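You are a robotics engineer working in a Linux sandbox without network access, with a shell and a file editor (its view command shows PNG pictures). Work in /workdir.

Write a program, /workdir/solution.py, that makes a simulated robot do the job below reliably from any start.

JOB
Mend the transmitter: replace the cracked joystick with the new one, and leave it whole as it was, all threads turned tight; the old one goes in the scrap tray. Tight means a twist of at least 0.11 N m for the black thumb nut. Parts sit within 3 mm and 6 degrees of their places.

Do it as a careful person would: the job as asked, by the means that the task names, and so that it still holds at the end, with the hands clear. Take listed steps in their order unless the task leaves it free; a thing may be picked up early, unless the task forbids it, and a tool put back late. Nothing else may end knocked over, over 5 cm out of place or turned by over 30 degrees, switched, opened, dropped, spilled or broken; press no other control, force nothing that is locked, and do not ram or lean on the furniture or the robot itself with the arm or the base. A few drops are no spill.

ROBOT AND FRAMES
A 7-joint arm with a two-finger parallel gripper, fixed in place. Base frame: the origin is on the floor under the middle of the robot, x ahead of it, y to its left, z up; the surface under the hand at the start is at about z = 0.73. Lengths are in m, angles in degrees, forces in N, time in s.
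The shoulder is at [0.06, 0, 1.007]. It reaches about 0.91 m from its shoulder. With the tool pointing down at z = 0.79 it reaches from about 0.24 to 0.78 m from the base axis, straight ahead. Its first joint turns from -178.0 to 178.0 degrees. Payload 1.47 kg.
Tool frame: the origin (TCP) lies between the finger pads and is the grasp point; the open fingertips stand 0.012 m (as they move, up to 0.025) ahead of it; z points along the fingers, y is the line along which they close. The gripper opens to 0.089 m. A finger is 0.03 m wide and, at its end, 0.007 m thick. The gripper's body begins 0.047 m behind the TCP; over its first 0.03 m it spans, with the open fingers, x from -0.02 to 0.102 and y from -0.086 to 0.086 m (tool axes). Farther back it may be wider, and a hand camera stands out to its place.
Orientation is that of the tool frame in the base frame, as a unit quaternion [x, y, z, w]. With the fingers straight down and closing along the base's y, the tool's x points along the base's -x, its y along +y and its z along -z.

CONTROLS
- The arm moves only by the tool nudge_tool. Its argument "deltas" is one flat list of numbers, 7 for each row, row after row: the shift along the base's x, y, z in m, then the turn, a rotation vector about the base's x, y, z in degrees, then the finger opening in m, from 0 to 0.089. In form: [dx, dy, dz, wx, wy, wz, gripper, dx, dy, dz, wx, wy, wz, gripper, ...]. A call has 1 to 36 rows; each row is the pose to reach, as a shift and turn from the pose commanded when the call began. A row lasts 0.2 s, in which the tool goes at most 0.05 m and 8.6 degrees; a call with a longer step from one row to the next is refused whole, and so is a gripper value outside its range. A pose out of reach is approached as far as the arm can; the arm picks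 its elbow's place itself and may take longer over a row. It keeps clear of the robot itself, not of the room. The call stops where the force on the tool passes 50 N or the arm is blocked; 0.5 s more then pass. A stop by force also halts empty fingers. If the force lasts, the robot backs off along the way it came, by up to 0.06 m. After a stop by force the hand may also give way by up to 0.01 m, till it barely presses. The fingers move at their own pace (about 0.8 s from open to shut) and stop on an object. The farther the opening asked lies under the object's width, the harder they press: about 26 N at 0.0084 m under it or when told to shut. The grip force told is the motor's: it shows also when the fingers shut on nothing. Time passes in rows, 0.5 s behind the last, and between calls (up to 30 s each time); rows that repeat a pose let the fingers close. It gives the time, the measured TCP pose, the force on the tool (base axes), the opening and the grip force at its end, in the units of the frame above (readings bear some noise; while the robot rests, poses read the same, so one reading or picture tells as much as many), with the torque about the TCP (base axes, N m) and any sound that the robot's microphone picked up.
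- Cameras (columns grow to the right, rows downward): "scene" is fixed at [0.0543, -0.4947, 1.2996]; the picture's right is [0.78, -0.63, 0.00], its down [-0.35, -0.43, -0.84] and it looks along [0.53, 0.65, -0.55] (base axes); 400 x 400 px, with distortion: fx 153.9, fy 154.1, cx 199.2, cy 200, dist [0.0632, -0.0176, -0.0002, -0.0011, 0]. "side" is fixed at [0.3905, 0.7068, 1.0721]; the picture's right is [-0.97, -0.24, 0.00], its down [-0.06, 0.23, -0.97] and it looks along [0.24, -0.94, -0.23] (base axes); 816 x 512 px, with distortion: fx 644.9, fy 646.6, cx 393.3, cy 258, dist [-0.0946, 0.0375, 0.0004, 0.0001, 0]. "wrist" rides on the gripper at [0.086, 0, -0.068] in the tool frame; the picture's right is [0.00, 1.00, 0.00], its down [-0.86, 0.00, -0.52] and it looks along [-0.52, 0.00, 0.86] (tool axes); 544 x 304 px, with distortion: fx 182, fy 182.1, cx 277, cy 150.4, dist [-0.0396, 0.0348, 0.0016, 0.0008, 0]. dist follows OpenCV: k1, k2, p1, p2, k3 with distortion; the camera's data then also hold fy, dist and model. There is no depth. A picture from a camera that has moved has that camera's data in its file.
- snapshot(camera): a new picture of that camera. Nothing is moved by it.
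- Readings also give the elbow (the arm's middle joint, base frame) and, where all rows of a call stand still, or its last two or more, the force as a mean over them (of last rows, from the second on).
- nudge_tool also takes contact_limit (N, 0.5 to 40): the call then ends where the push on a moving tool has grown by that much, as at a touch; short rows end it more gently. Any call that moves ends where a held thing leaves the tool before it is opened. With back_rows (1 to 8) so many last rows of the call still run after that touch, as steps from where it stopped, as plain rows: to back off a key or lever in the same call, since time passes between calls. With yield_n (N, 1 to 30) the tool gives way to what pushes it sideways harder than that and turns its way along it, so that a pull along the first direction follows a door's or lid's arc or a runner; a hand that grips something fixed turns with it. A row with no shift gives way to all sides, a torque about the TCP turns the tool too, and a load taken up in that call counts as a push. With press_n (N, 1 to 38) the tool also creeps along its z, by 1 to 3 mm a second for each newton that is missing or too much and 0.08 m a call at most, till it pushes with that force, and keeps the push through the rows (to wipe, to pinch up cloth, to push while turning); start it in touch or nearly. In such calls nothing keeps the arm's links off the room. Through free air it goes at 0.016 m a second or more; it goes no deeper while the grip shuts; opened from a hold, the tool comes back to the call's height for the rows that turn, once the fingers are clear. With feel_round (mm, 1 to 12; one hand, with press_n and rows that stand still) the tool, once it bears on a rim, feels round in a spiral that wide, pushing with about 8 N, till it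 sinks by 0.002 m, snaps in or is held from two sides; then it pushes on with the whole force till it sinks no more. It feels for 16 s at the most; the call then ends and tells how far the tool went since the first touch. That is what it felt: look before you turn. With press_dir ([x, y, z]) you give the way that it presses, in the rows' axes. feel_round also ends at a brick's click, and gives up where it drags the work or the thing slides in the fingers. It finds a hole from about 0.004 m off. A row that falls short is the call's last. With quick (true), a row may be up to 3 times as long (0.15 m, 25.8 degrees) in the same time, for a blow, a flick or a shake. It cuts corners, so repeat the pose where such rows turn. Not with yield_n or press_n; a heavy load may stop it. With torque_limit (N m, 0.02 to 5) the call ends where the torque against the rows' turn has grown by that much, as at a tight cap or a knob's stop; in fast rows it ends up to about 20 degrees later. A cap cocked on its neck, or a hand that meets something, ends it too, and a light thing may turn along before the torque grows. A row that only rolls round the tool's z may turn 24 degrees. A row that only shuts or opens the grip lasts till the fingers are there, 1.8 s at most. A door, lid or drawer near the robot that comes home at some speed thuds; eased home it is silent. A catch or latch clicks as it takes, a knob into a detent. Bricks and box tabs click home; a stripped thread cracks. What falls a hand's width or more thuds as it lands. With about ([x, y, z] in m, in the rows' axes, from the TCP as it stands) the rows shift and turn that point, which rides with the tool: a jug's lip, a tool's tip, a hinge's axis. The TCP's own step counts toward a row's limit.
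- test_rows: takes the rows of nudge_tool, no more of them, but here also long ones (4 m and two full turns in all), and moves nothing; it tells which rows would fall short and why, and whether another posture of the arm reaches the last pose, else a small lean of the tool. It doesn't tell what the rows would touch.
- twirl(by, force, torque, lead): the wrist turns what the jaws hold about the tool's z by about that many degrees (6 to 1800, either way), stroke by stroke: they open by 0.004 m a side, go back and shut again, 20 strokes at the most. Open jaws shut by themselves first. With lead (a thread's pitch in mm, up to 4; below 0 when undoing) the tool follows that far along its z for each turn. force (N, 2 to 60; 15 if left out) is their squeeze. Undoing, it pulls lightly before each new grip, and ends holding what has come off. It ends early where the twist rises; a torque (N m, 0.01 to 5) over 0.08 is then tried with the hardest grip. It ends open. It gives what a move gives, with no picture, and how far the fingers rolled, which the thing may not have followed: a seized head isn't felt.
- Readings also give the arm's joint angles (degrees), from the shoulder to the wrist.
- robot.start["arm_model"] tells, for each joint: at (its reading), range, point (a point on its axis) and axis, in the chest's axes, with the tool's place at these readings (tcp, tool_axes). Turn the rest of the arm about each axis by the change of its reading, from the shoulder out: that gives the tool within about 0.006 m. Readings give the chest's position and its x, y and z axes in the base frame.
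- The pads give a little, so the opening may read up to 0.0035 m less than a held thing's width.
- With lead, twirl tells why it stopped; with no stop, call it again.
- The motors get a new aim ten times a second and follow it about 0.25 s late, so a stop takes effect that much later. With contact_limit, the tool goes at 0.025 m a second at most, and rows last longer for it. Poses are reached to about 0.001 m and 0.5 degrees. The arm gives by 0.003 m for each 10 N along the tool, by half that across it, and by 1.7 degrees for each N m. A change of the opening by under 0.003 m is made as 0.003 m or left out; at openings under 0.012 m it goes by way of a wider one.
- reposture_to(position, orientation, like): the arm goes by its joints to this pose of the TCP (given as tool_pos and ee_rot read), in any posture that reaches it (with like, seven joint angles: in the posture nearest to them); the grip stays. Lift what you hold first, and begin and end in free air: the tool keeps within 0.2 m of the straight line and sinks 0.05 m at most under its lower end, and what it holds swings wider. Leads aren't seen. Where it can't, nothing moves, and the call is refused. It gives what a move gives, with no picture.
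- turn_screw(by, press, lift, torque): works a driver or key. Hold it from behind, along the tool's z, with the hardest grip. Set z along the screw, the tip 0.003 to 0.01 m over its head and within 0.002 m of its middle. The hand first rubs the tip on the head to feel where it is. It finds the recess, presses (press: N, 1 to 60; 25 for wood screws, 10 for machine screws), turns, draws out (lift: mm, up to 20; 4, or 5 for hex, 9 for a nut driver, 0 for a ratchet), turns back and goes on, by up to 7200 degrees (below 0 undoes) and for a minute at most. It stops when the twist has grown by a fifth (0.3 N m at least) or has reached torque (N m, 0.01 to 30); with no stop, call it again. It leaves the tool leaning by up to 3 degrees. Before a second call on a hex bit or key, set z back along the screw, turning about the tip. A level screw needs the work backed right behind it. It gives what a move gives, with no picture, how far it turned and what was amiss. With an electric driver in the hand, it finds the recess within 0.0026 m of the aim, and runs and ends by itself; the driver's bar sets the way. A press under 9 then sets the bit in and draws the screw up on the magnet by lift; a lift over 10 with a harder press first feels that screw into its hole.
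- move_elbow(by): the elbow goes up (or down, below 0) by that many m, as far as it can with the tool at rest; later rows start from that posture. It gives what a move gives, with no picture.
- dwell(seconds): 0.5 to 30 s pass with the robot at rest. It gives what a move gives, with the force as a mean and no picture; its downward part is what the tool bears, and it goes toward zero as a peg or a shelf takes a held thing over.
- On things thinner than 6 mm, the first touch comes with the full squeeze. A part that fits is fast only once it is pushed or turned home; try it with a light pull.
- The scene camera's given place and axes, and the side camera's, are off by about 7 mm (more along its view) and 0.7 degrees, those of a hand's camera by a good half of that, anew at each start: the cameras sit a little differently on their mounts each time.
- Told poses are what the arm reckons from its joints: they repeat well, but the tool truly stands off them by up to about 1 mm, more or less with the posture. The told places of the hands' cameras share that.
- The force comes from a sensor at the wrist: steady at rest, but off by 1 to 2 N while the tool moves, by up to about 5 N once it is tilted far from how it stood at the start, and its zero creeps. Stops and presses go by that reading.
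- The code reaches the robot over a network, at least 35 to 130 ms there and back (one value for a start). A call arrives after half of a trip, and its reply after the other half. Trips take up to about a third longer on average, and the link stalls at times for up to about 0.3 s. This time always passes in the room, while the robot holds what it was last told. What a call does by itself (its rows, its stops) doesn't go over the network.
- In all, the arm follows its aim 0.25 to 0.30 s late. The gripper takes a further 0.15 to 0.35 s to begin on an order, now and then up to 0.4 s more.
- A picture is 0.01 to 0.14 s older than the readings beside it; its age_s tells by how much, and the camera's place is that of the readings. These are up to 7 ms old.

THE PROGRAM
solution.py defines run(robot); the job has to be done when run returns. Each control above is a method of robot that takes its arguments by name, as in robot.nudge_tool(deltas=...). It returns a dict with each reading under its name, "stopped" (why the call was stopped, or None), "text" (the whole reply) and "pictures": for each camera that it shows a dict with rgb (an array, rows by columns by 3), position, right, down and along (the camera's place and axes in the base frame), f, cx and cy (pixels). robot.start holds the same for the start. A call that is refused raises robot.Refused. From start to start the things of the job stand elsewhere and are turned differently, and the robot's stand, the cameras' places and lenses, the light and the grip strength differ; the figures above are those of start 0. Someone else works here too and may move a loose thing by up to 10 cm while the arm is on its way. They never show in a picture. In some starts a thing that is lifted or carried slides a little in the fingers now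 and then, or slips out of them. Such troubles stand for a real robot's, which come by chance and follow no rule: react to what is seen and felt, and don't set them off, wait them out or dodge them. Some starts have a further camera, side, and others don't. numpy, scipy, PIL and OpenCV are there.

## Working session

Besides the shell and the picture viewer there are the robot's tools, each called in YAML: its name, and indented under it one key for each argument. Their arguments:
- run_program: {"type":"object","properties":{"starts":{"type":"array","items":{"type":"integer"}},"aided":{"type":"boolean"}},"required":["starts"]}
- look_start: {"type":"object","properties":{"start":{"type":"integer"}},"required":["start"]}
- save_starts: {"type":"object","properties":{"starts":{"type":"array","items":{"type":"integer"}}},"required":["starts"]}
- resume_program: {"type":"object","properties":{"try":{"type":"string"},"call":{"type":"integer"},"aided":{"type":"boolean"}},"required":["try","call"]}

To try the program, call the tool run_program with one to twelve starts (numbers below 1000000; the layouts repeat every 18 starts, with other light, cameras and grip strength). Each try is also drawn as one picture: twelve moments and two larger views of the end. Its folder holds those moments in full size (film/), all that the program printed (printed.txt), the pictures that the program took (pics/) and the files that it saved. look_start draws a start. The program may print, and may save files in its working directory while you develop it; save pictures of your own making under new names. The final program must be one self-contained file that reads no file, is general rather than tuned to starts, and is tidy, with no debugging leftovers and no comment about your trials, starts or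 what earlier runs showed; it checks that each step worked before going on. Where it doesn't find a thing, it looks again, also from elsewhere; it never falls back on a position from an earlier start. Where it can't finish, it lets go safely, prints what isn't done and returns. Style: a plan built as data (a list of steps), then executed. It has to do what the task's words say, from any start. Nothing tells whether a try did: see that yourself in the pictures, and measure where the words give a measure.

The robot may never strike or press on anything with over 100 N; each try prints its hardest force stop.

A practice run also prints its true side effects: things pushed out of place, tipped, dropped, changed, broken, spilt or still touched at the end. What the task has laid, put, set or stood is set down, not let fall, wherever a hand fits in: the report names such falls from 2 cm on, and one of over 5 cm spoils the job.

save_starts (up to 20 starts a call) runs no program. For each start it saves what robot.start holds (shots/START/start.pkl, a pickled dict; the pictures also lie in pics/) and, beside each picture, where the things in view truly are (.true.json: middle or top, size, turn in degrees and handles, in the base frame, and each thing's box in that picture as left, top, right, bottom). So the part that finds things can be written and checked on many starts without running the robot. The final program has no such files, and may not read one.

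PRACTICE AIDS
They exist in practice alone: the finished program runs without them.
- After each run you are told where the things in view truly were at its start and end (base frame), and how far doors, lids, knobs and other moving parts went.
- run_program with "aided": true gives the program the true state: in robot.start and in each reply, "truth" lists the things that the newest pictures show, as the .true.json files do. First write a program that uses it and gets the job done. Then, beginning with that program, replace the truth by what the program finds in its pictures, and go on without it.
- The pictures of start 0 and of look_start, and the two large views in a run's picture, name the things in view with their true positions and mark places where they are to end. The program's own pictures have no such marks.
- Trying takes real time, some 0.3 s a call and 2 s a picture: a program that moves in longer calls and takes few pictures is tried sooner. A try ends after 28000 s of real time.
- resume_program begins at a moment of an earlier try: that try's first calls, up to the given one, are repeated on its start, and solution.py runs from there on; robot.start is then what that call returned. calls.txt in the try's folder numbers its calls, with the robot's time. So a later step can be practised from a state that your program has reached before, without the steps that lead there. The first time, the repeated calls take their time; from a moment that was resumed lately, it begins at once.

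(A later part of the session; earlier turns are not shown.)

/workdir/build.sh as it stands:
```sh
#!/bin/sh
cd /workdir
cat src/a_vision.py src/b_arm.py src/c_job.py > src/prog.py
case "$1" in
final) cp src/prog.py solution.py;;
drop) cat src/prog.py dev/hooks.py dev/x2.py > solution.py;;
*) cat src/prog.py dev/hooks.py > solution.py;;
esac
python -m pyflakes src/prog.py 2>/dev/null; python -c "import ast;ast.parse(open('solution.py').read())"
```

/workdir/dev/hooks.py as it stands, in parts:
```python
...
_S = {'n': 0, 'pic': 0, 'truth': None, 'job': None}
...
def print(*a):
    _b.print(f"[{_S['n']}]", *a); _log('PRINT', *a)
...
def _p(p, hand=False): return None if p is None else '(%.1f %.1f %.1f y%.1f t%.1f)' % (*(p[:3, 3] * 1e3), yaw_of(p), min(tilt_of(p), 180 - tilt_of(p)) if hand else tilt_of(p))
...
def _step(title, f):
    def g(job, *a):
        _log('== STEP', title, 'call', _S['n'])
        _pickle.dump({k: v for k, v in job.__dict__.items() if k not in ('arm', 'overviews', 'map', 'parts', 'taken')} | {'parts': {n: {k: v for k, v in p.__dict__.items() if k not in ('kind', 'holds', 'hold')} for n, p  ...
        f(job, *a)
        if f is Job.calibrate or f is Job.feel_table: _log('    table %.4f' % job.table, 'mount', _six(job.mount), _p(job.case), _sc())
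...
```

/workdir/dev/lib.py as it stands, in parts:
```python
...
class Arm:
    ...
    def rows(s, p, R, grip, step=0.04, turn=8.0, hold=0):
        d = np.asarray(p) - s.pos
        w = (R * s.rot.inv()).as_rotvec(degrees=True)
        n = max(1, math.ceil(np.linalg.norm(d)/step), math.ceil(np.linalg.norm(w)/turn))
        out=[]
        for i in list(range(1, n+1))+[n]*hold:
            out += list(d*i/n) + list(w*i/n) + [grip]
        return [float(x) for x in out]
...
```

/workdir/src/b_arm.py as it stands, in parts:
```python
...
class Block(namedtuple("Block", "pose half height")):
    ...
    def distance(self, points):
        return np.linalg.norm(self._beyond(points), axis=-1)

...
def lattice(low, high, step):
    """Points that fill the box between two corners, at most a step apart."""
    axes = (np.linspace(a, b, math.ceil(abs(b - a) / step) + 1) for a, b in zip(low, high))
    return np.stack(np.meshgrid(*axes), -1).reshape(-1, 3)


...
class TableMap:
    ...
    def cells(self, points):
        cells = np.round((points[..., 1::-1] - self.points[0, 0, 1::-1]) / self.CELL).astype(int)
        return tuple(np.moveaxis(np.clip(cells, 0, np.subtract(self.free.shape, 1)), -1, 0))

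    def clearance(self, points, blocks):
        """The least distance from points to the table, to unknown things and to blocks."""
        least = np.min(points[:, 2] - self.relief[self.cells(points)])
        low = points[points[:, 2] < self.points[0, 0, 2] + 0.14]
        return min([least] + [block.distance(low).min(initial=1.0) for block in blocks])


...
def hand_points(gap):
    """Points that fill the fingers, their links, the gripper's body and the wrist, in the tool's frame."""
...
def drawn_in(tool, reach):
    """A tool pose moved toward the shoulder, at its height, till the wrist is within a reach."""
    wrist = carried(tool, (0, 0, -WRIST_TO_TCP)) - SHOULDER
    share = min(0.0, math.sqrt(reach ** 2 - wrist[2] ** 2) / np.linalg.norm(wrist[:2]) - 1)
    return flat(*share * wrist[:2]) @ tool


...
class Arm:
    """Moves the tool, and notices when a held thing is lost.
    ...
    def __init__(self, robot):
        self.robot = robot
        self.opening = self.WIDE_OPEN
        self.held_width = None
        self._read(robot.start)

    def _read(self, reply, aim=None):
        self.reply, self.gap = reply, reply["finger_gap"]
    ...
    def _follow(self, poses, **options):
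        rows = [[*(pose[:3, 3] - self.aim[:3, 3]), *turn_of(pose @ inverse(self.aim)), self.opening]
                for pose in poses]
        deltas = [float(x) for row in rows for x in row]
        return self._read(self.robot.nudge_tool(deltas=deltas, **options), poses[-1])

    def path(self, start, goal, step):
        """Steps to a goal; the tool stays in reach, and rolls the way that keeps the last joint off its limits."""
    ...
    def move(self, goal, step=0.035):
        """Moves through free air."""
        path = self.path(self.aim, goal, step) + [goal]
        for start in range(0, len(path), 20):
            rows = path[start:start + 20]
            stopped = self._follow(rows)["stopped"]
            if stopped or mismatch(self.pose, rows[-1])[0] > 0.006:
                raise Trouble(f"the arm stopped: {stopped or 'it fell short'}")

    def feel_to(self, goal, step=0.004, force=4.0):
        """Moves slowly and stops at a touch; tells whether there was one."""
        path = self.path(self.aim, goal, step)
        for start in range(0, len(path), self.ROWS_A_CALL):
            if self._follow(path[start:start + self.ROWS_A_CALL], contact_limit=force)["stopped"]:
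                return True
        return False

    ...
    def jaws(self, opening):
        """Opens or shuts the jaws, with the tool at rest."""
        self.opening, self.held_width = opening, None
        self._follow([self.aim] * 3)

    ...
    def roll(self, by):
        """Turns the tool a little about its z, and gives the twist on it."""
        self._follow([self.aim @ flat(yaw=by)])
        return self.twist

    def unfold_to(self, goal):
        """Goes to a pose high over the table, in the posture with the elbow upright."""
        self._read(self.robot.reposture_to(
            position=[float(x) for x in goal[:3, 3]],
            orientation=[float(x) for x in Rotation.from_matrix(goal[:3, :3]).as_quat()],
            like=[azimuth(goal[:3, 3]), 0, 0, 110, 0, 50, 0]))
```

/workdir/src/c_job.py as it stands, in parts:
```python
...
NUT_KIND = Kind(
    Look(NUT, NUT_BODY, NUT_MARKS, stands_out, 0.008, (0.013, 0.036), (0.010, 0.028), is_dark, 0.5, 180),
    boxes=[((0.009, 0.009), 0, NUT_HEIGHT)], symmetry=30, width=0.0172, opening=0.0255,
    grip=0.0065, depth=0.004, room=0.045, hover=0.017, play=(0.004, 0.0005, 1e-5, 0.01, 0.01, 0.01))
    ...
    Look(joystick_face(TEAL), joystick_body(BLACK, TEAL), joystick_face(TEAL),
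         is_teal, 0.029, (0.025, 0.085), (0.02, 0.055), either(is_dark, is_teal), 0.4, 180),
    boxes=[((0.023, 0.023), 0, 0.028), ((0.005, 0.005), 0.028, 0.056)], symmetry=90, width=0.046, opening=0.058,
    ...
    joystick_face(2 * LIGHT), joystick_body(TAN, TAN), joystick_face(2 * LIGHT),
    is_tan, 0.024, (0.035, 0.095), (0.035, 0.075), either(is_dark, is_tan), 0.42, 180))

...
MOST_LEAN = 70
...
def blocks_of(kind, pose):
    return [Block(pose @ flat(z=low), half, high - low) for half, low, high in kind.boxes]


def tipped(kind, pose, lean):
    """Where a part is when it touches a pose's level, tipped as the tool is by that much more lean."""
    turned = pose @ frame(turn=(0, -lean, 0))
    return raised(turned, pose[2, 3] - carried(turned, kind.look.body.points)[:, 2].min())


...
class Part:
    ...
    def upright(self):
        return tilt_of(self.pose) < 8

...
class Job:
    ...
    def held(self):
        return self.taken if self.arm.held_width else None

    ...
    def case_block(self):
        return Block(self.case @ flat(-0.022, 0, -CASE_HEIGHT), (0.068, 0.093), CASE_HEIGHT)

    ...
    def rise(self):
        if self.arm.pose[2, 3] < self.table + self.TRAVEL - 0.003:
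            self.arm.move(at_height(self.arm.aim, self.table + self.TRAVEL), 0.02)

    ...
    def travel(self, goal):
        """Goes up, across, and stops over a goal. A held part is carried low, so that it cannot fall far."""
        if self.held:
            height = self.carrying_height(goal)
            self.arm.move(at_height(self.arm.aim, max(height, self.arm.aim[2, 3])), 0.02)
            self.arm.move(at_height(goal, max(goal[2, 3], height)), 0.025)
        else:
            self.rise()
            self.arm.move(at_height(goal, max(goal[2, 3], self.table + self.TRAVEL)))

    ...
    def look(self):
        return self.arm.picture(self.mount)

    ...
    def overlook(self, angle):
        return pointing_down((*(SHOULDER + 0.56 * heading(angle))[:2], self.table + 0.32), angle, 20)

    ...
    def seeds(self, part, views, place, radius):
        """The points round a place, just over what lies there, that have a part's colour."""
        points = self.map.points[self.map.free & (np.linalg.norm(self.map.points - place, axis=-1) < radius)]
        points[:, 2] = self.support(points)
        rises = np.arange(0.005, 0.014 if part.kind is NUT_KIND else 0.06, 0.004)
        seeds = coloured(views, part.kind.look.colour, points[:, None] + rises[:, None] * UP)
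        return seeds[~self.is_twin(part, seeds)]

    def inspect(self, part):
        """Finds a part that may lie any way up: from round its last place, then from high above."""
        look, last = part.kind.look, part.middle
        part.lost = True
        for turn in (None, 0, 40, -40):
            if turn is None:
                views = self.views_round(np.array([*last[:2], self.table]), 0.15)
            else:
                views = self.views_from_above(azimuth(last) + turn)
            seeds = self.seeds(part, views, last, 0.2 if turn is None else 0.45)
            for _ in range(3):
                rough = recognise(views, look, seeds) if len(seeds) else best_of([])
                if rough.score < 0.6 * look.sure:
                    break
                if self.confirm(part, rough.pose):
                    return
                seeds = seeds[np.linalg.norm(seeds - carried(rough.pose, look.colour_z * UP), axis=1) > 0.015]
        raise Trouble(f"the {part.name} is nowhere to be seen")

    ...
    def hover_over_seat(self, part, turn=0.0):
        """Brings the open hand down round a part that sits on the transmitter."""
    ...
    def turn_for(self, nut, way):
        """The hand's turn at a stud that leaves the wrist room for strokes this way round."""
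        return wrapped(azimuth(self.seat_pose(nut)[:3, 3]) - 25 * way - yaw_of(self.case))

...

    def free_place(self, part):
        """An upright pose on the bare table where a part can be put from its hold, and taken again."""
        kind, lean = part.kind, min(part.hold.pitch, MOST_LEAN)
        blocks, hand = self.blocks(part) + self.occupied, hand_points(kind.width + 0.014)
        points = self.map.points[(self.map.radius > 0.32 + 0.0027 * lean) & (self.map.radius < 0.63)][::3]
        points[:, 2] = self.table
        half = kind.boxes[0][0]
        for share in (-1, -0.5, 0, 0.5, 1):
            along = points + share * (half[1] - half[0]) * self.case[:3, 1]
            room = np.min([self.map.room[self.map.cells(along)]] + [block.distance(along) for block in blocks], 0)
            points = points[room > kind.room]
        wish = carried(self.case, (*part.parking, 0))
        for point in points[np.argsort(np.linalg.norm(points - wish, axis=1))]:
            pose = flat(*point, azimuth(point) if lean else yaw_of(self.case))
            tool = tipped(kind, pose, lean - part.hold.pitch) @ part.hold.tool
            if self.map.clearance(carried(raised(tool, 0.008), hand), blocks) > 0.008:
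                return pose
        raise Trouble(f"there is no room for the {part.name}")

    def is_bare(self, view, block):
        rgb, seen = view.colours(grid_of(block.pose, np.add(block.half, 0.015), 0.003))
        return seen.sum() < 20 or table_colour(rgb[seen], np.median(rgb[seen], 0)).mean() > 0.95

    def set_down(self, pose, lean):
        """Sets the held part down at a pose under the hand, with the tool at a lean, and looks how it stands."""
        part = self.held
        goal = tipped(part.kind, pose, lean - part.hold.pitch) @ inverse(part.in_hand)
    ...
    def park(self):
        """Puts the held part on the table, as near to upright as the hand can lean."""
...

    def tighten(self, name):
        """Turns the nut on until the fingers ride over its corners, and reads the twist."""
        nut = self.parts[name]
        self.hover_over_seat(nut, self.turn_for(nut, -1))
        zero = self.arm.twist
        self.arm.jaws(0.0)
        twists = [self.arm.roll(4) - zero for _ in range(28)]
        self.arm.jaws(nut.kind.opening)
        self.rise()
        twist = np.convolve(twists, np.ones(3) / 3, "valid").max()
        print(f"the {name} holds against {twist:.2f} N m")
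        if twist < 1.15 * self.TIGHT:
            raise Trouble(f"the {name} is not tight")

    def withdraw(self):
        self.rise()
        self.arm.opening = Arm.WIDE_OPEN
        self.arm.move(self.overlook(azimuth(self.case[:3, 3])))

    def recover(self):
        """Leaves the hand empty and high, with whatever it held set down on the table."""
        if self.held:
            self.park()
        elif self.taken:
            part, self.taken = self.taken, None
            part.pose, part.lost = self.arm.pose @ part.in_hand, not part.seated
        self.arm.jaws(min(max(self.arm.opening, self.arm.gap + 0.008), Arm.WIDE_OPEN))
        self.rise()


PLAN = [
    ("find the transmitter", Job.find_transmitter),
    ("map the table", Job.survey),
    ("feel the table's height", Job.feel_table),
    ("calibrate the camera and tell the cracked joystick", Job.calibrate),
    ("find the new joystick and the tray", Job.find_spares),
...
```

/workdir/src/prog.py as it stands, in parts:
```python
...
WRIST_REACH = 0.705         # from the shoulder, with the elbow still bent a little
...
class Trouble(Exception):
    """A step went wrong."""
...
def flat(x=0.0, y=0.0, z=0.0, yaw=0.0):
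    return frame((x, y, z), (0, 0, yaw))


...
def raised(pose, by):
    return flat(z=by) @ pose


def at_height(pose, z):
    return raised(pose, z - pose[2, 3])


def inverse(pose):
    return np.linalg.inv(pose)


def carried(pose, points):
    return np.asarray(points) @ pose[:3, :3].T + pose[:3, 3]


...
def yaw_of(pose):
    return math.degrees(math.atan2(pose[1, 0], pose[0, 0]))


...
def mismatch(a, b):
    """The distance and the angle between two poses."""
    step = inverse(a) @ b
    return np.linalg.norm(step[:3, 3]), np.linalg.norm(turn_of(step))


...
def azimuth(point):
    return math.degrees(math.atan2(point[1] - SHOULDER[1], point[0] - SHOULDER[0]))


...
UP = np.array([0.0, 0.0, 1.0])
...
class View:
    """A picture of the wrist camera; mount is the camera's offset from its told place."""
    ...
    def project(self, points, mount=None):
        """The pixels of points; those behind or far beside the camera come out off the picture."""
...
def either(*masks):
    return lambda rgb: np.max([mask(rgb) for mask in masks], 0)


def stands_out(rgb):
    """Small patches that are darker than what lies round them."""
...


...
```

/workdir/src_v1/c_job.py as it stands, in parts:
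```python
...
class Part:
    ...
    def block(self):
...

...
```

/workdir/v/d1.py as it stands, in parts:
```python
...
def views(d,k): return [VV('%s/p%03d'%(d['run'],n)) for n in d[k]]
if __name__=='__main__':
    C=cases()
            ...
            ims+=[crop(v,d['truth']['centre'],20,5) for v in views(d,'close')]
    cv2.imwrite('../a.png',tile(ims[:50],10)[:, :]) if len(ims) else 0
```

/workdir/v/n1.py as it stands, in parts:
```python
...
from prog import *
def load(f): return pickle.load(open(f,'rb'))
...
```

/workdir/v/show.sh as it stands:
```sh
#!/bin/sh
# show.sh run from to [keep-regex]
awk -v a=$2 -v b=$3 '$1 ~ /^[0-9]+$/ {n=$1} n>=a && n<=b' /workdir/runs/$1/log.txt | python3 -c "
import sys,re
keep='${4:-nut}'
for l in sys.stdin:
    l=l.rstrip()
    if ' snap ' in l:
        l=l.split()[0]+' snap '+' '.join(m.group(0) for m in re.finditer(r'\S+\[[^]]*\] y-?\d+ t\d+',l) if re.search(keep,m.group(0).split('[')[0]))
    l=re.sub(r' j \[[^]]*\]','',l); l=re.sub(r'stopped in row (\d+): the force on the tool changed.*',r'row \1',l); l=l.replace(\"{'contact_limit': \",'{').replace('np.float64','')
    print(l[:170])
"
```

```bash
cd /workdir && python - <<'EOF'
def rep(a,b):
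    global s
    assert s.count(a)==1,(a,s.count(a))
    s=s.replace(a,b)
p='src/b_arm.py'; s=open(p).read()
rep('''        self.held_width = None
        self._read(robot.start)
''','''        self.held_width = None
        self.tangled = False        # whether a move fell short since the arm was last unfolded
        self._read(robot.start)
''')
rep('''        return self._read(self.robot.nudge_tool(deltas=deltas, **options), poses[-1])
''','''        reply = self._read(self.robot.nudge_tool(deltas=deltas, **options), poses[-1])
        if not reply["stopped"] and mismatch(self.pose, poses[-1])[0] > 0.007:
            self.tangled = True
            raise Trouble("the arm fell short")
        return reply
''')
rep('''            rows = path[start:start + 20]
            stopped = self._follow(rows)["stopped"]
            if stopped or mismatch(self.pose, rows[-1])[0] > 0.006:
                raise Trouble(f"the arm stopped: {stopped or 'it fell short'}")
''','''            stopped = self._follow(path[start:start + 20])["stopped"]
            if stopped:
                raise Trouble(f"the arm stopped: {stopped}")
''')
rep('''with the elbow upright."""
''','''with the elbow upright."""
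        self.tangled = False
''')
open(p,'w').write(s)

p='src/c_job.py'; s=open(p).read()
rep('either(is_dark, is_teal), 0.4, 180),','either(is_dark, is_teal), 0.35, 180),')
rep('either(is_dark, is_tan), 0.42, 180))','either(is_dark, is_tan), 0.33, 180))')
rep('seeds = seeds[np.linalg.norm(seeds - carried(rough.pose, look.colour_z * UP), axis=1) > 0.015]',
    'seeds = seeds[blocks_of(part.kind, rough.pose)[0].distance(seeds) > 0.008]')
a=s.index('    def free_place(self, part):'); b=s.index('    def is_bare(')
s=s[:a]+'''    def free_place(self, part):
        """An upright pose on the bare table where a part can be put from its hold, and taken again.

        A hand that has to lean does so across the arm, which keeps the wrist off its limits.
        """
        kind, lean = part.kind, min(part.hold.pitch, MOST_LEAN)
        blocks, hand = self.blocks(part) + self.occupied, hand_points(kind.width + 0.014)
        spine = lattice((0, -1, 0), (0, 1, 0), 0.5) * np.ptp(kind.boxes[0][0])

        def is_roomy(points):
            room = np.min([self.map.room[self.map.cells(points)]] + [block.distance(points) for block in blocks], 0)
            return room > kind.room

        points = self.map.points[np.abs(self.map.radius - 0.475) < (0.085 if lean else 0.155)][::3]
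        points[:, 2] = self.table
        points = points[is_roomy(points)]
        wish = carried(self.case, (*part.parking, 0))
        for point in points[np.argsort(np.linalg.norm(points - wish, axis=1))]:
            for yaw in (azimuth(point) + 90, azimuth(point) - 90) if lean else (yaw_of(self.case),):
                pose = flat(*point, yaw)
                tool = raised(tipped(kind, pose, lean - part.hold.pitch) @ part.hold.tool, 0.008)
                if is_roomy(carried(pose, spine)).all() and self.map.clearance(carried(tool, hand), blocks) > 0.008:
                    return pose
        raise Trouble(f"there is no room for the {part.name}")

'''+s[b:]
a=s.index('    def tighten(self, name):'); b=s.index('    def withdraw(')
s=s[:a]+'''    def tighten(self, name):
        """Turns the nut on in small steps, till it bears a twist well over tight or the fingers give no more."""
        nut = self.parts[name]
        self.hover_over_seat(nut, self.turn_for(nut, -1))
        zero, twists, borne = self.arm.twist, [], 0.0
        self.arm.jaws(0.0)
        while borne < 1.6 * self.TIGHT and len(twists) < 38:
            twists.append(self.arm.roll(4) - zero)
            borne = max(borne, sum(twists[-3:]) / 3)
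        self.arm.jaws(nut.kind.opening)
        self.rise()
        print(f"the {name} bears a twist of {borne:.2f} N m")
        if borne < 1.05 * self.TIGHT:
            raise Trouble(f"the {name} is not tight")

'''+s[b:]
rep('''        if self.held:
            self.park()
        elif self.taken:''','''        if self.held:
            self.untangle()
            self.park()
        elif self.taken:''')
rep('''Arm.WIDE_OPEN))
        self.rise()


PLAN''','''Arm.WIDE_OPEN))
        self.rise()
        self.untangle()


PLAN''')
rep('''    def recover(self):''','''    def untangle(self):
        if self.arm.tangled:
            self.arm.feel_to(drawn_in(at_height(self.arm.aim, self.table + 0.22), WRIST_REACH))
            self.arm.unfold_to(self.overlook(azimuth(self.arm.pose[:3, 3])))

    def recover(self):''')
open(p,'w').write(s)
p='dev/hooks.py'; s=open(p).read()
rep("'parts', 'taken')}","'parts', 'taken', 'occupied')}")
open(p,'w').write(s)
EOF
cat > dev/x2.py <<'EOF'

# ======== experiment: let held parts fall, to try the recovery ========
_rng = np.random.default_rng(int(_time.time() * 1e3) % 2 ** 31)
_S['drops'] = 0
_S['dropped'] = []
_follow0 = Arm._follow
def _near_edge(job, tool):
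    part = job.held
    p = carried(tool @ part.in_hand, (0, 0, 0))
    if p[2] < job.table + 0.04: return False
    local = carried(inverse(job.case_block().pose), p)
    e = np.max(np.abs(local[:2]) - (0.068, 0.093))
    w = 0.01 if part.kind is NUT_KIND else 0.02
    l2 = carried(inverse(job.tray), p); e2 = np.max(np.abs(l2[:2]) - (0.055, 0.065))
    return abs(e) < w or abs(e2) < w or (e < 0 and _rng.random() < 0.15)
def _follow(self, poses, **options):
    job = _S['job']
    if job.held and len(poses) > 2 and _S['drops'] < 3 and job.held.name not in _S['dropped'] and not options:
        ks = [k for k in range(1, len(poses) + 1) if _near_edge(job, poses[k - 1])]
        if ks and _rng.random() < 0.25:
            k = int(_rng.choice(ks))
            r = _follow0(self, poses[:k], **options)
            if r['stopped']: return r
            w, name, self.held_width = self.held_width, job.held.name, None
            _S['drops'] += 1; _S['dropped'].append(name)
            print('DEV DROP', name, _p(self.pose, True))
            self.opening = w + 0.012; _follow0(self, [self.aim] * 3)
            self.opening, self.held_width = 0.0, w
            _follow0(self, [self.aim] * 2)
            return _follow0(self, poses[k:] or poses[-1:], **options)
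    return _follow0(self, poses, **options)
Arm._follow = _follow
EOF
./build.sh drop; cd v && python d5.py close > /tmp/close.txt 2>&1; cut -d' ' -f1,2 /tmp/close.txt | paste - <(grep -o 'G p.*\|out of.*' /tmp/close.txt) | awk '{printf "%s %s %s %s %s; ", $1,$2,$4,$(NF-1),$NF}'
```

```text
0 old p0 r0.43 0s; 1 new p0 r0.43 0s; 2 left p180 r0.41 0s; 3 right p90 r0.41 0s; 4 old p0 r0.48 0s; 5 old p20 r0.56 0s; 6 new p130 r0.56 0s; 7 plate p0 r0.36 0s; 8 left p90 r0.40 0s; 9 right p0 r0.37 0s; 10 new p70 r0.41 0s; 11 plate p40 r0.39 0s; 12 left p0 r0.41 0s; 13 right p80 r0.39 0s; 14 new p0 r0.40 0s; 15 left p70 r0.45 0s; 16 plate p50 r0.40 0s; 17 left p0 r0.42 0s; 18 right p0 r0.42 0s; 19 new p70 r0.40 0s; 20 old p0 r0.51 0s; 21 new p130 r0.51 0s; 22 left p0 r0.48 0s; 23 plate p30 r0.39 0s; 24 left p0 r0.41 0s; 25 left p90 r0.41 0s; 26 right p60 r0.40 0s; 27 new p0 r0.40 0s; 28 plate p0 r0.36 0s; 29 left p0 r0.41 0s; 30 left p0 r0.48 0s; 31 right p180 r0.45 0s; 32 new p0 r0.47 0s; 
```

run_program:
  starts: [4,5,6,7,8,9,10,12]
  aided: true

```text
start 4: the program ran to its end; ended at 982 s after 240 calls; force stops 0; side effects: none; picture: runs/024_start4/film.png
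truly, at the start (base frame, m): new joystick middle [0.636, 0.402, 0.758], turned -155.0 degrees; joystick middle [0.622, 0.052, 0.782], turned -90.0 degrees; orange face plate middle [0.622, 0.09, 0.785], turned -90.0 degrees; black thumb nut middle [0.622, 0.165, 0.789], turned -90.0 degrees; black thumb nut middle [0.622, 0.015, 0.789], turned -90.0 degrees; cracked joystick middle [0.622, 0.128, 0.782], turned -90.0 degrees; scrap tray inside top [0.499, -0.105, 0.733], turned -108.0 degrees; scrap tray middle [0.499, -0.105, 0.742], turned -108.0 degrees; grey transmitter middle [0.616, 0.09, 0.765], turned -90.0 degrees
truly, at the end (base frame, m): new joystick middle [0.623, 0.128, 0.782], turned -91.0 degrees; joystick middle [0.621, 0.052, 0.782], turned -91.0 degrees; orange face plate middle [0.622, 0.09, 0.785], turned -91.0 degrees; black thumb nut middle [0.623, 0.165, 0.789], turned 91.0 degrees; black thumb nut middle [0.621, 0.015, 0.789], turned 103.0 degrees; cracked joystick middle [0.498, -0.105, 0.761], turned 162.0 degrees; scrap tray inside top [0.499, -0.105, 0.733], turned -108.0 degrees; grey transmitter middle [0.616, 0.09, 0.765], turned -91.0 degrees; transmitter leaflet middle [0.838, 0.131, 0.863], turned -89.0 degrees; scrap tray middle [0.499, -0.105, 0.742], turned -108.0 degrees
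[222] the left nut bears a twist of 0.19 N m
[239] the right nut bears a twist of 0.19 N m
[240] done: the transmitter is mended

start 5: the program ran to its end; ended at 1046 s after 274 calls; force stops 0; side effects: none; picture: runs/024_start5/film.png
truly, at the start (base frame, m): new joystick middle [0.515, 0.096, 0.758], turned 169.0 degrees; joystick middle [0.622, -0.098, 0.782], turned -90.0 degrees; orange face plate middle [0.622, -0.06, 0.785], turned -90.0 degrees; black thumb nut middle [0.622, 0.015, 0.789], turned -90.0 degrees; black thumb nut middle [0.622, -0.135, 0.789], turned -90.0 degrees; cracked joystick middle [0.622, -0.022, 0.782], turned -90.0 degrees; scrap tray inside top [0.56, -0.37, 0.733], turned -119.0 degrees; scrap tray middle [0.56, -0.37, 0.742], turned -119.0 degrees
truly, at the end (base frame, m): new joystick middle [0.623, -0.022, 0.782], turned -90.0 degrees; joystick middle [0.621, -0.097, 0.782], turned -91.0 degrees; orange face plate middle [0.622, -0.06, 0.785], turned -91.0 degrees; black thumb nut middle [0.623, 0.015, 0.789], turned 106.0 degrees; black thumb nut middle [0.621, -0.135, 0.789], turned 117.0 degrees; cracked joystick middle [0.558, -0.368, 0.761], turned 151.0 degrees; scrap tray inside top [0.56, -0.37, 0.733], turned -119.0 degrees; grey transmitter middle [0.616, -0.06, 0.765], turned -91.0 degrees; transmitter leaflet middle [0.871, -0.175, 0.863], turned -77.0 degrees; scrap tray middle [0.56, -0.37, 0.742], turned -119.0 degrees
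[89] DEV DROP plate (553.2 -59.7 860.4 y0.1 t0.3)
[91] trouble: the part slipped out of the fingers
[263] the left nut bears a twist of 0.18 N m
[273] the right nut bears a twist of 0.23 N m
[274] done: the transmitter is mended

start 6: the program ran to its end; ended at 1343 s after 411 calls; force stops 0; side effects: none; picture: runs/024_start6/film.png
truly, at the start (base frame, m): new joystick middle [0.675, -0.3, 0.758], turned -116.0 degrees; joystick middle [0.441, -0.509, 0.782], turned -135.0 degrees; orange face plate middle [0.468, -0.482, 0.785], turned -135.0 degrees; black thumb nut middle [0.521, -0.429, 0.789], turned -135.0 degrees; black thumb nut middle [0.415, -0.535, 0.789], turned -135.0 degrees; cracked joystick middle [0.495, -0.455, 0.782], turned -135.0 degrees; scrap tray inside top [0.333, -0.644, 0.733], turned -123.0 degrees
truly, at the end (base frame, m): new joystick middle [0.495, -0.456, 0.782], turned -45.0 degrees; joystick middle [0.441, -0.508, 0.782], turned -136.0 degrees; orange face plate middle [0.468, -0.483, 0.785], turned -136.0 degrees; black thumb nut middle [0.521, -0.43, 0.789], turned 151.0 degrees; black thumb nut middle [0.414, -0.535, 0.789], turned -91.0 degrees; cracked joystick middle [0.316, -0.632, 0.761], turned 147.0 degrees; scrap tray inside top [0.333, -0.644, 0.733], turned -123.0 degrees; grey transmitter middle [0.464, -0.478, 0.765], turned -136.0 degrees; scrap tray middle [0.333, -0.644, 0.742], turned -123.0 degrees; transmitter leaflet middle [0.664, -0.638, 0.863], turned -121.0 degrees
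[67] DEV DROP right nut (357.0 -463.6 833.2 y17.6 t0.3)
[69] trouble: the part slipped out of the fingers
[201] DEV DROP plate (418.8 -431.0 860.6 y-45.2 t0.7)
[203] trouble: the part slipped out of the fingers
[262] DEV DROP left nut (446.7 -365.7 831.8 y-36.4 t0.3)
[264] trouble: the part slipped out of the fingers
[393] the left nut bears a twist of 0.19 N m
[410] the right nut bears a twist of 0.18 N m
[411] done: the transmitter is mended

start 7: the program ran to its end; ended at 2962 s after 1197 calls; force stops 0; side effects: none; picture: runs/024_start7/film.png
truly, at the start (base frame, m): new joystick middle [0.54, 0.266, 0.758], turned -17.0 degrees; joystick middle [0.622, 0.052, 0.782], turned -90.0 degrees; orange face plate middle [0.622, 0.09, 0.785], turned -90.0 degrees; black thumb nut middle [0.622, 0.165, 0.789], turned -90.0 degrees; black thumb nut middle [0.622, 0.015, 0.789], turned -90.0 degrees; cracked joystick middle [0.622, 0.128, 0.782], turned -90.0 degrees; scrap tray inside top [0.562, -0.142, 0.733], turned -87.0 degrees; grey transmitter middle [0.616, 0.09, 0.765], turned -90.0 degrees; scrap tray middle [0.562, -0.142, 0.742], turned -87.0 degrees
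truly, at the end (base frame, m): new joystick middle [0.54, 0.266, 0.758], turned -17.0 degrees; joystick middle [0.622, 0.053, 0.782], turned -89.0 degrees; orange face plate middle [0.622, 0.09, 0.785], turned -89.0 degrees; black thumb nut middle [0.51, 0.116, 0.738], turned -117.0 degrees; black thumb nut middle [0.623, 0.015, 0.789], turned -89.0 degrees; cracked joystick middle [0.621, 0.129, 0.782], turned -89.0 degrees; scrap tray inside top [0.562, -0.142, 0.733], turned -87.0 degrees; scrap tray middle [0.562, -0.142, 0.742], turned -87.0 degrees; grey transmitter middle [0.616, 0.09, 0.765], turned -89.0 degrees; transmitter leaflet middle [0.898, 0.083, 0.863], turned -94.0 degrees
[45] DEV DROP left nut (522.5 155.4 832.8 y-55.4 t0.4)
[47] trouble: the part slipped out of the fingers
[238] trouble: the left nut is nowhere to be seen
[429] trouble: the left nut is nowhere to be seen
[621] trouble: the left nut is nowhere to be seen
[812] trouble: the left nut is nowhere to be seen
[1004] trouble: the left nut is nowhere to be seen
[1195] trouble: the left nut is nowhere to be seen
[1197] not done: take the left nut off; take the right nut off; take the face plate off; put the cracked joystick in the tray; fit the new joystick; put the face plate back; screw the left nut on; screw the right nut on; tighten the left nut; tighten the right nut; take the hand away

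start 8: the program ran to its end; ended at 1309 s after 428 calls; force stops 0; side effects: none; picture: runs/024_start8/film.png
truly, at the start (base frame, m): new joystick middle [0.678, -0.358, 0.758], turned -99.0 degrees; joystick middle [0.512, -0.509, 0.782], turned -135.0 degrees; orange face plate middle [0.539, -0.482, 0.785], turned -135.0 degrees; black thumb nut middle [0.592, -0.429, 0.789], turned -135.0 degrees; black thumb nut middle [0.486, -0.535, 0.789], turned -135.0 degrees; cracked joystick middle [0.566, -0.455, 0.782], turned -135.0 degrees; scrap tray inside top [0.354, -0.612, 0.733], turned -115.0 degrees; grey transmitter middle [0.535, -0.478, 0.765], turned -135.0 degrees
truly, at the end (base frame, m): new joystick middle [0.566, -0.456, 0.782], turned 44.0 degrees; joystick middle [0.512, -0.508, 0.782], turned -135.0 degrees; orange face plate middle [0.539, -0.482, 0.785], turned -136.0 degrees; black thumb nut middle [0.592, -0.43, 0.789], turned 63.0 degrees; black thumb nut middle [0.485, -0.535, 0.789], turned 57.0 degrees; cracked joystick middle [0.338, -0.604, 0.761], turned 155.0 degrees; scrap tray inside top [0.354, -0.612, 0.733], turned -115.0 degrees; grey transmitter middle [0.534, -0.478, 0.765], turned -136.0 degrees; scrap tray middle [0.354, -0.612, 0.742], turned -115.0 degrees; transmitter leaflet middle [0.782, -0.573, 0.863], turned -136.0 degrees
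[45] trouble: the part slipped out of the fingers
[104] DEV DROP plate (538.1 -482.1 861.2 y-45.3 t0.0)
[106] trouble: the part slipped out of the fingers
[158] trouble: the part slipped out of the fingers
[230] trouble: the part slipped out of the fingers
[336] DEV DROP right nut (485.5 -535.1 831.2 y-26.6 t0.2)
[338] trouble: the part slipped out of the fingers
[412] the left nut bears a twist of 0.19 N m
[427] the right nut bears a twist of 0.18 N m
[428] done: the transmitter is mended

start 9: the program ran to its end; ended at 2808 s after 1064 calls; force stops 0; side effects: none; picture: runs/024_start9/film.png
truly, at the start (base frame, m): new joystick middle [0.513, -0.289, 0.758], turned 171.0 degrees; joystick middle [0.441, -0.509, 0.782], turned -135.0 degrees; orange face plate middle [0.468, -0.482, 0.785], turned -135.0 degrees; black thumb nut middle [0.521, -0.429, 0.789], turned -135.0 degrees; black thumb nut middle [0.415, -0.535, 0.789], turned -135.0 degrees; cracked joystick middle [0.495, -0.455, 0.782], turned -135.0 degrees; scrap tray inside top [0.25, -0.704, 0.733], turned -135.0 degrees; grey transmitter middle [0.464, -0.478, 0.765], turned -135.0 degrees
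truly, at the end (base frame, m): new joystick middle [0.513, -0.289, 0.758], turned 171.0 degrees; joystick middle [0.441, -0.509, 0.782], turned -135.0 degrees; orange face plate middle [0.468, -0.482, 0.785], turned -135.0 degrees; black thumb nut middle [0.409, -0.333, 0.736], turned 67.0 degrees; black thumb nut middle [0.382, -0.563, 0.738], turned 29.0 degrees; cracked joystick middle [0.495, -0.456, 0.782], turned -135.0 degrees; scrap tray inside top [0.25, -0.704, 0.733], turned -135.0 degrees; grey transmitter middle [0.464, -0.478, 0.765], turned -135.0 degrees; transmitter leaflet middle [0.561, -0.712, 0.863], turned -140.0 degrees; scrap tray middle [0.25, -0.704, 0.742], turned -135.0 degrees
[69] DEV DROP right nut (350.7 -458.4 832.3 y9.5 t0.2)
[71] trouble: the part slipped out of the fingers
[108] trouble: the part slipped out of the fingers
[299] trouble: the right nut is nowhere to be seen
[490] trouble: the right nut is nowhere to be seen
[679] trouble: the right nut is nowhere to be seen
[870] trouble: the right nut is nowhere to be seen
[1062] trouble: the right nut is nowhere to be seen
[1064] not done: take the right nut off; take the face plate off; put the cracked joystick in the tray; fit the new joystick; put the face plate back; screw the left nut on; screw the right nut on; tighten the left nut; tighten the right nut; take the hand away

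start 10: the program ran to its end; ended at 2321 s after 986 calls; force stops 0; side effects: none; picture: runs/024_start10/film.png
truly, at the start (base frame, m): new joystick middle [0.53, 0.114, 0.758], turned 134.0 degrees; joystick middle [0.622, -0.098, 0.782], turned -90.0 degrees; orange face plate middle [0.622, -0.06, 0.785], turned -90.0 degrees; black thumb nut middle [0.622, 0.015, 0.789], turned -90.0 degrees; black thumb nut middle [0.622, -0.135, 0.789], turned -90.0 degrees; cracked joystick middle [0.622, -0.022, 0.782], turned -90.0 degrees; scrap tray inside top [0.623, -0.329, 0.733], turned -71.0 degrees
truly, at the end (base frame, m): new joystick middle [0.53, 0.114, 0.758], turned 134.0 degrees; joystick middle [0.621, -0.098, 0.782], turned -90.0 degrees; orange face plate middle [0.465, -0.053, 0.745], turned -90.0 degrees; black thumb nut middle [0.475, 0.001, 0.736], turned 45.0 degrees; black thumb nut middle [0.469, -0.12, 0.736], turned 113.0 degrees; cracked joystick middle [0.622, -0.022, 0.782], turned -90.0 degrees; scrap tray inside top [0.623, -0.329, 0.733], turned -71.0 degrees; scrap tray middle [0.623, -0.329, 0.742], turned -71.0 degrees; grey transmitter middle [0.616, -0.06, 0.765], turned -90.0 degrees; transmitter leaflet middle [0.82, -0.08, 0.863], turned -88.0 degrees
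[45] DEV DROP left nut (534.6 6.6 832.9 y-70.9 t0.1)
[47] trouble: the part slipped out of the fingers
[123] DEV DROP plate (531.5 -60.2 861.0 y-0.5 t0.3)
[125] trouble: the part slipped out of the fingers
[238] trouble: the plate is nowhere to be seen
[391] trouble: the plate is nowhere to be seen
[542] trouble: the plate is nowhere to be seen
[681] trouble: the plate is nowhere to be seen
[834] trouble: the plate is nowhere to be seen
[985] trouble: the plate is nowhere to be seen
[986] not done: take the face plate off; put the cracked joystick in the tray; fit the new joystick; put the face plate back; screw the left nut on; screw the right nut on; tighten the left nut; tighten the right nut; take the hand away

start 12: the program ran to its end; ended at 1076 s after 297 calls; force stops 0; side effects: none; picture: runs/024_start12/film.png
truly, at the start (base frame, m): new joystick middle [0.657, 0.227, 0.758], turned 131.0 degrees; joystick middle [0.622, -0.098, 0.782], turned -90.0 degrees; orange face plate middle [0.622, -0.06, 0.785], turned -90.0 degrees; black thumb nut middle [0.622, 0.015, 0.789], turned -90.0 degrees; black thumb nut middle [0.622, -0.135, 0.789], turned -90.0 degrees; cracked joystick middle [0.622, -0.022, 0.782], turned -90.0 degrees; scrap tray inside top [0.632, -0.298, 0.733], turned -77.0 degrees; grey transmitter middle [0.616, -0.06, 0.765], turned -90.0 degrees; scrap tray middle [0.632, -0.298, 0.742], turned -77.0 degrees; transmitter leaflet middle [0.849, -0.145, 0.863], turned -80.0 degrees
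truly, at the end (base frame, m): new joystick middle [0.623, -0.021, 0.782], turned -90.0 degrees; joystick middle [0.621, -0.097, 0.782], turned -90.0 degrees; orange face plate middle [0.622, -0.059, 0.785], turned -90.0 degrees; black thumb nut middle [0.623, 0.015, 0.789], turned 106.0 degrees; black thumb nut middle [0.621, -0.135, 0.789], turned -25.0 degrees; cracked joystick middle [0.628, -0.299, 0.761], turned -167.0 degrees; scrap tray inside top [0.632, -0.298, 0.733], turned -77.0 degrees; grey transmitter middle [0.616, -0.06, 0.765], turned -90.0 degrees; transmitter leaflet middle [0.849, -0.145, 0.863], turned -80.0 degrees; scrap tray middle [0.632, -0.298, 0.742], turned -77.0 degrees
[71] DEV DROP right nut (603.8 -132.5 833.6 y-164.7 t0.5)
[73] trouble: the part slipped out of the fingers
[284] the left nut bears a twist of 0.21 N m
[296] the right nut bears a twist of 0.19 N m
[297] done: the transmitter is mended
```

```bash
cd /workdir; for x in "024_start7 44 240 nut" "024_start9 70 200 nut" "024_start10 123 240 plate"; do set -- $x; echo "#### $1"; v/show.sh $1 $2 $3 $4 | grep 'recog\|confirm\|best_grasp\|PRINT\|STEP\|seeds\|snap' | awk '/snap/{k=$0; sub(/^[0-9]+ /,"",k); if(k==last) next; last=k} {print}' | cut -c1-130 | head -24; done
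```

```text
#### 024_start7
PRINT DEV DROP left nut (522.5 155.4 832.8 y-55.4 t0.4)
PRINT trouble: the part slipped out of the fingers
== STEP take the left nut off call 49
53 snap nut[510, 116, 727] y-117 t90 nut[623, 15, 783] y-89 t0
    seeds 2188
    recognise 0.42 260 (621.7 124.2 781.5 y-4.2 t52.3) 8s
    recognise 0.38 265 (626.3 127.2 780.8 y-9.0 t50.8) 8s
    confirm ('left nut', False, '(522.7 155.7 805.3 y-55.4 t0.4)')
    recognise 0.45 280 (616.0 129.2 788.8 y111.4 t82.6) 8s
    recognise 0.39 258 (617.5 130.3 782.5 y103.2 t55.5) 8s
    confirm ('left nut', False, '(522.7 155.7 805.3 y-55.4 t0.4)')
    recognise 0.50 182 (622.5 52.8 788.7 y2.0 t146.6) 8s
    recognise 0.33 280 (622.8 53.5 788.6 y-16.6 t148.0) 8s
    confirm ('left nut', False, '(522.7 155.7 805.3 y-55.4 t0.4)')
    seeds 4829
    recognise 0.55 165 (620.8 56.1 782.3 y131.6 t118.0) 5s
    recognise 0.36 280 (623.5 52.6 787.6 y89.5 t144.0) 9s
    confirm ('left nut', False, '(522.7 155.7 805.3 y-55.4 t0.4)')
    recognise 0.56 165 (607.5 -188.4 746.1 y-155.9 t29.6) 5s
    recognise 0.28 284 (601.8 -193.7 749.7 y169.5 t44.3) 9s
    confirm ('left nut', False, '(522.7 155.7 805.3 y-55.4 t0.4)')
    recognise 0.50 163 (568.9 -196.4 740.2 y98.8 t60.0) 5s
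    recognise 0.18 259 (575.1 -211.6 731.0 y-103.3 t70.8) 9s
    confirm ('left nut', False, '(522.7 155.7 805.3 y-55.4 t0.4)')
#### 024_start9
PRINT trouble: the part slipped out of the fingers
== STEP take the right nut off call 73
77 snap nut[409, -333, 730] y67 t0 nut[206, -446, 727] y122 t90
    seeds 1676
    recognise 0.79 223 (211.0 -442.5 738.3 y121.1 t90.8) 8s
    recognise 0.78 277 (211.2 -442.9 738.6 y120.2 t90.4) 9s
    confirm ('right nut', True, '(211.2 -442.9 738.6 y-148.7 t90.4)')
    best_grasp ('right nut', 180, 'pitch', 90, 'cost 6.1', '(195.7 -452.3 759.5 y-148.7 t0.4)', 'clr 4.5')
PRINT trouble: the part slipped out of the fingers
== STEP take the right nut off call 110
114 snap nut[409, -333, 730] y67 t0 nut[382, -563, 727] y29 t90
    seeds 693
    recognise 0.55 251 (344.7 -512.5 733.7 y-132.1 t129.9) 8s
    recognise 0.39 275 (344.6 -503.6 733.6 y-129.8 t111.2) 8s
    confirm ('right nut', False, '(225.3 -435.3 805.5 y-104.9 t73.1)')
    recognise 0.54 271 (343.9 -512.7 734.5 y110.0 t124.3) 9s
    recognise 0.42 278 (345.3 -503.4 730.6 y17.1 t70.6) 8s
    confirm ('right nut', False, '(225.3 -435.3 805.5 y-104.9 t73.1)')
    recognise 0.37 242 (350.5 -476.3 739.3 y32.7 t97.0) 8s
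    recognise 0.32 278 (343.0 -486.0 738.7 y162.7 t140.5) 8s
    confirm ('right nut', False, '(225.3 -435.3 805.5 y-104.9 t73.1)')
    seeds 6277
    recognise 0.49 167 (247.2 -769.4 748.5 y-47.6 t91.7) 5s
    recognise 0.33 282 (246.9 -767.5 753.2 y-30.7 t115.0) 8s
#### 024_start10
PRINT DEV DROP plate (531.5 -60.2 861.0 y-0.5 t0.3)
PRINT trouble: the part slipped out of the fingers
== STEP take the face plate off call 127
131 snap plate[465, -53, 730] y-90 t180
    seeds 3762
    recognise 0.57 1697 (464.8 -53.2 749.5 y179.9 t1.0) 7s
    recognise 0.50 1621 (464.6 -53.2 749.7 y179.9 t0.5) 7s
    confirm ('plate', False, '(531.4 -60.3 820.5 y-0.5 t0.3)')
    recognise 0.57 1698 (464.8 -53.2 749.4 y-0.1 t1.1) 6s
    recognise 0.52 1618 (464.6 -53.0 749.5 y179.9 t0.4) 7s
    confirm ('plate', False, '(531.4 -60.3 820.5 y-0.5 t0.3)')
    recognise 0.57 1698 (464.8 -53.2 749.4 y-0.1 t1.1) 7s
    recognise 0.52 1623 (464.7 -53.1 749.5 y179.9 t0.4) 7s
    confirm ('plate', False, '(531.4 -60.3 820.5 y-0.5 t0.3)')
    seeds 3030
    recognise 0.59 573 (460.4 -53.0 743.4 y179.8 t20.7) 3s
    recognise 0.52 1615 (464.5 -53.2 749.4 y179.9 t0.5) 6s
    confirm ('plate', False, '(531.4 -60.3 820.5 y-0.5 t0.3)')
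    recognise 0.59 572 (460.9 -53.0 744.0 y179.8 t20.0) 4s
    recognise 0.52 1616 (464.5 -53.1 749.3 y179.9 t0.1) 7s
    confirm ('plate', False, '(531.4 -60.3 820.5 y-0.5 t0.3)')
    recognise 0.59 573 (460.2 -53.1 743.0 y-0.1 t20.9) 3s
    recognise 0.51 1614 (464.4 -53.1 749.6 y179.8 t0.9) 7s
    confirm ('plate', False, '(531.4 -60.3 820.5 y-0.5 t0.3)')
```

```bash
cd /workdir/v && sed -n 1,30p d1.py; cat > e1.py <<'EOF'
from d1 import *
from PIL import Image
def V(run,ns):
    out=[]
    for n in ns:
        d=load('../runs/%s/p%03d.pkl'%(run,n)); v=View(d['pic'],d['gap'],d['mount']); v.d=d; out.append(v)
    return out
if __name__=='__main__':
    rows=[]
    for run,ns,c in (('024_start7',(53,55,57,59,61),(.510,.116,.738)),('024_start9',(114,116,118,120,122),(.382,-.563,.738))):
        a,b=[],[]
        for v in V(run,ns):
            x,y=v.project(np.array(c)).round().astype(int); 
            im=np.pad(v.rgb,((200,200),(200,200),(0,0))); m=np.pad(stands_out(v.rgb)*255.,200)
            a.append(im[y+150:y+250,x+150:x+250]); b.append(np.repeat(m[y+150:y+250,x+150:x+250,None],3,2))
        rows+=[np.hstack(a),np.hstack(b)]
    Image.fromarray(np.vstack(rows).astype('uint8')).resize((1250,1000),Image.LANCZOS).save('../a.png')
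EOF
python e1.py
```

```text
from n1 import *
import glob
def cases():
    out=[]
    for f in sorted(glob.glob('../runs/019_start*/data.pkl'),key=lambda x:int(x.split('start')[-1].split('/')[0])):
        for d in load(f):
            d['run']=f.split('/')[2]; out.append(d)
    return out
def views(d,k): return [VV('%s/p%03d'%(d['run'],n)) for n in d[k]]
if __name__=='__main__':
    C=cases()
    for i,d in enumerate(C): print(i,d['run'][4:],d['name'],d['truth'] and (d['truth']['tilt'],d['truth']['foot_top_z'][0]),len(d['high']),len(d['close']),end=' | ')
    ims=[]
    for f in ('019_start2/p150','019_start2/p152','019_start2/p154','019_start2/p161','019_start2/p166'):
        v=VV(f); ims.append(crop(v,[.545,-.2645,.7365],20,5))
    for d in C:
        if 'nut' in d['name'] and len(d['close'])==5 and d['truth']['tilt']>10:
            ims+=[crop(v,d['truth']['centre'],20,5) for v in views(d,'close')]
    cv2.imwrite('../a.png',tile(ims[:50],10)[:, :]) if len(ims) else 0
```

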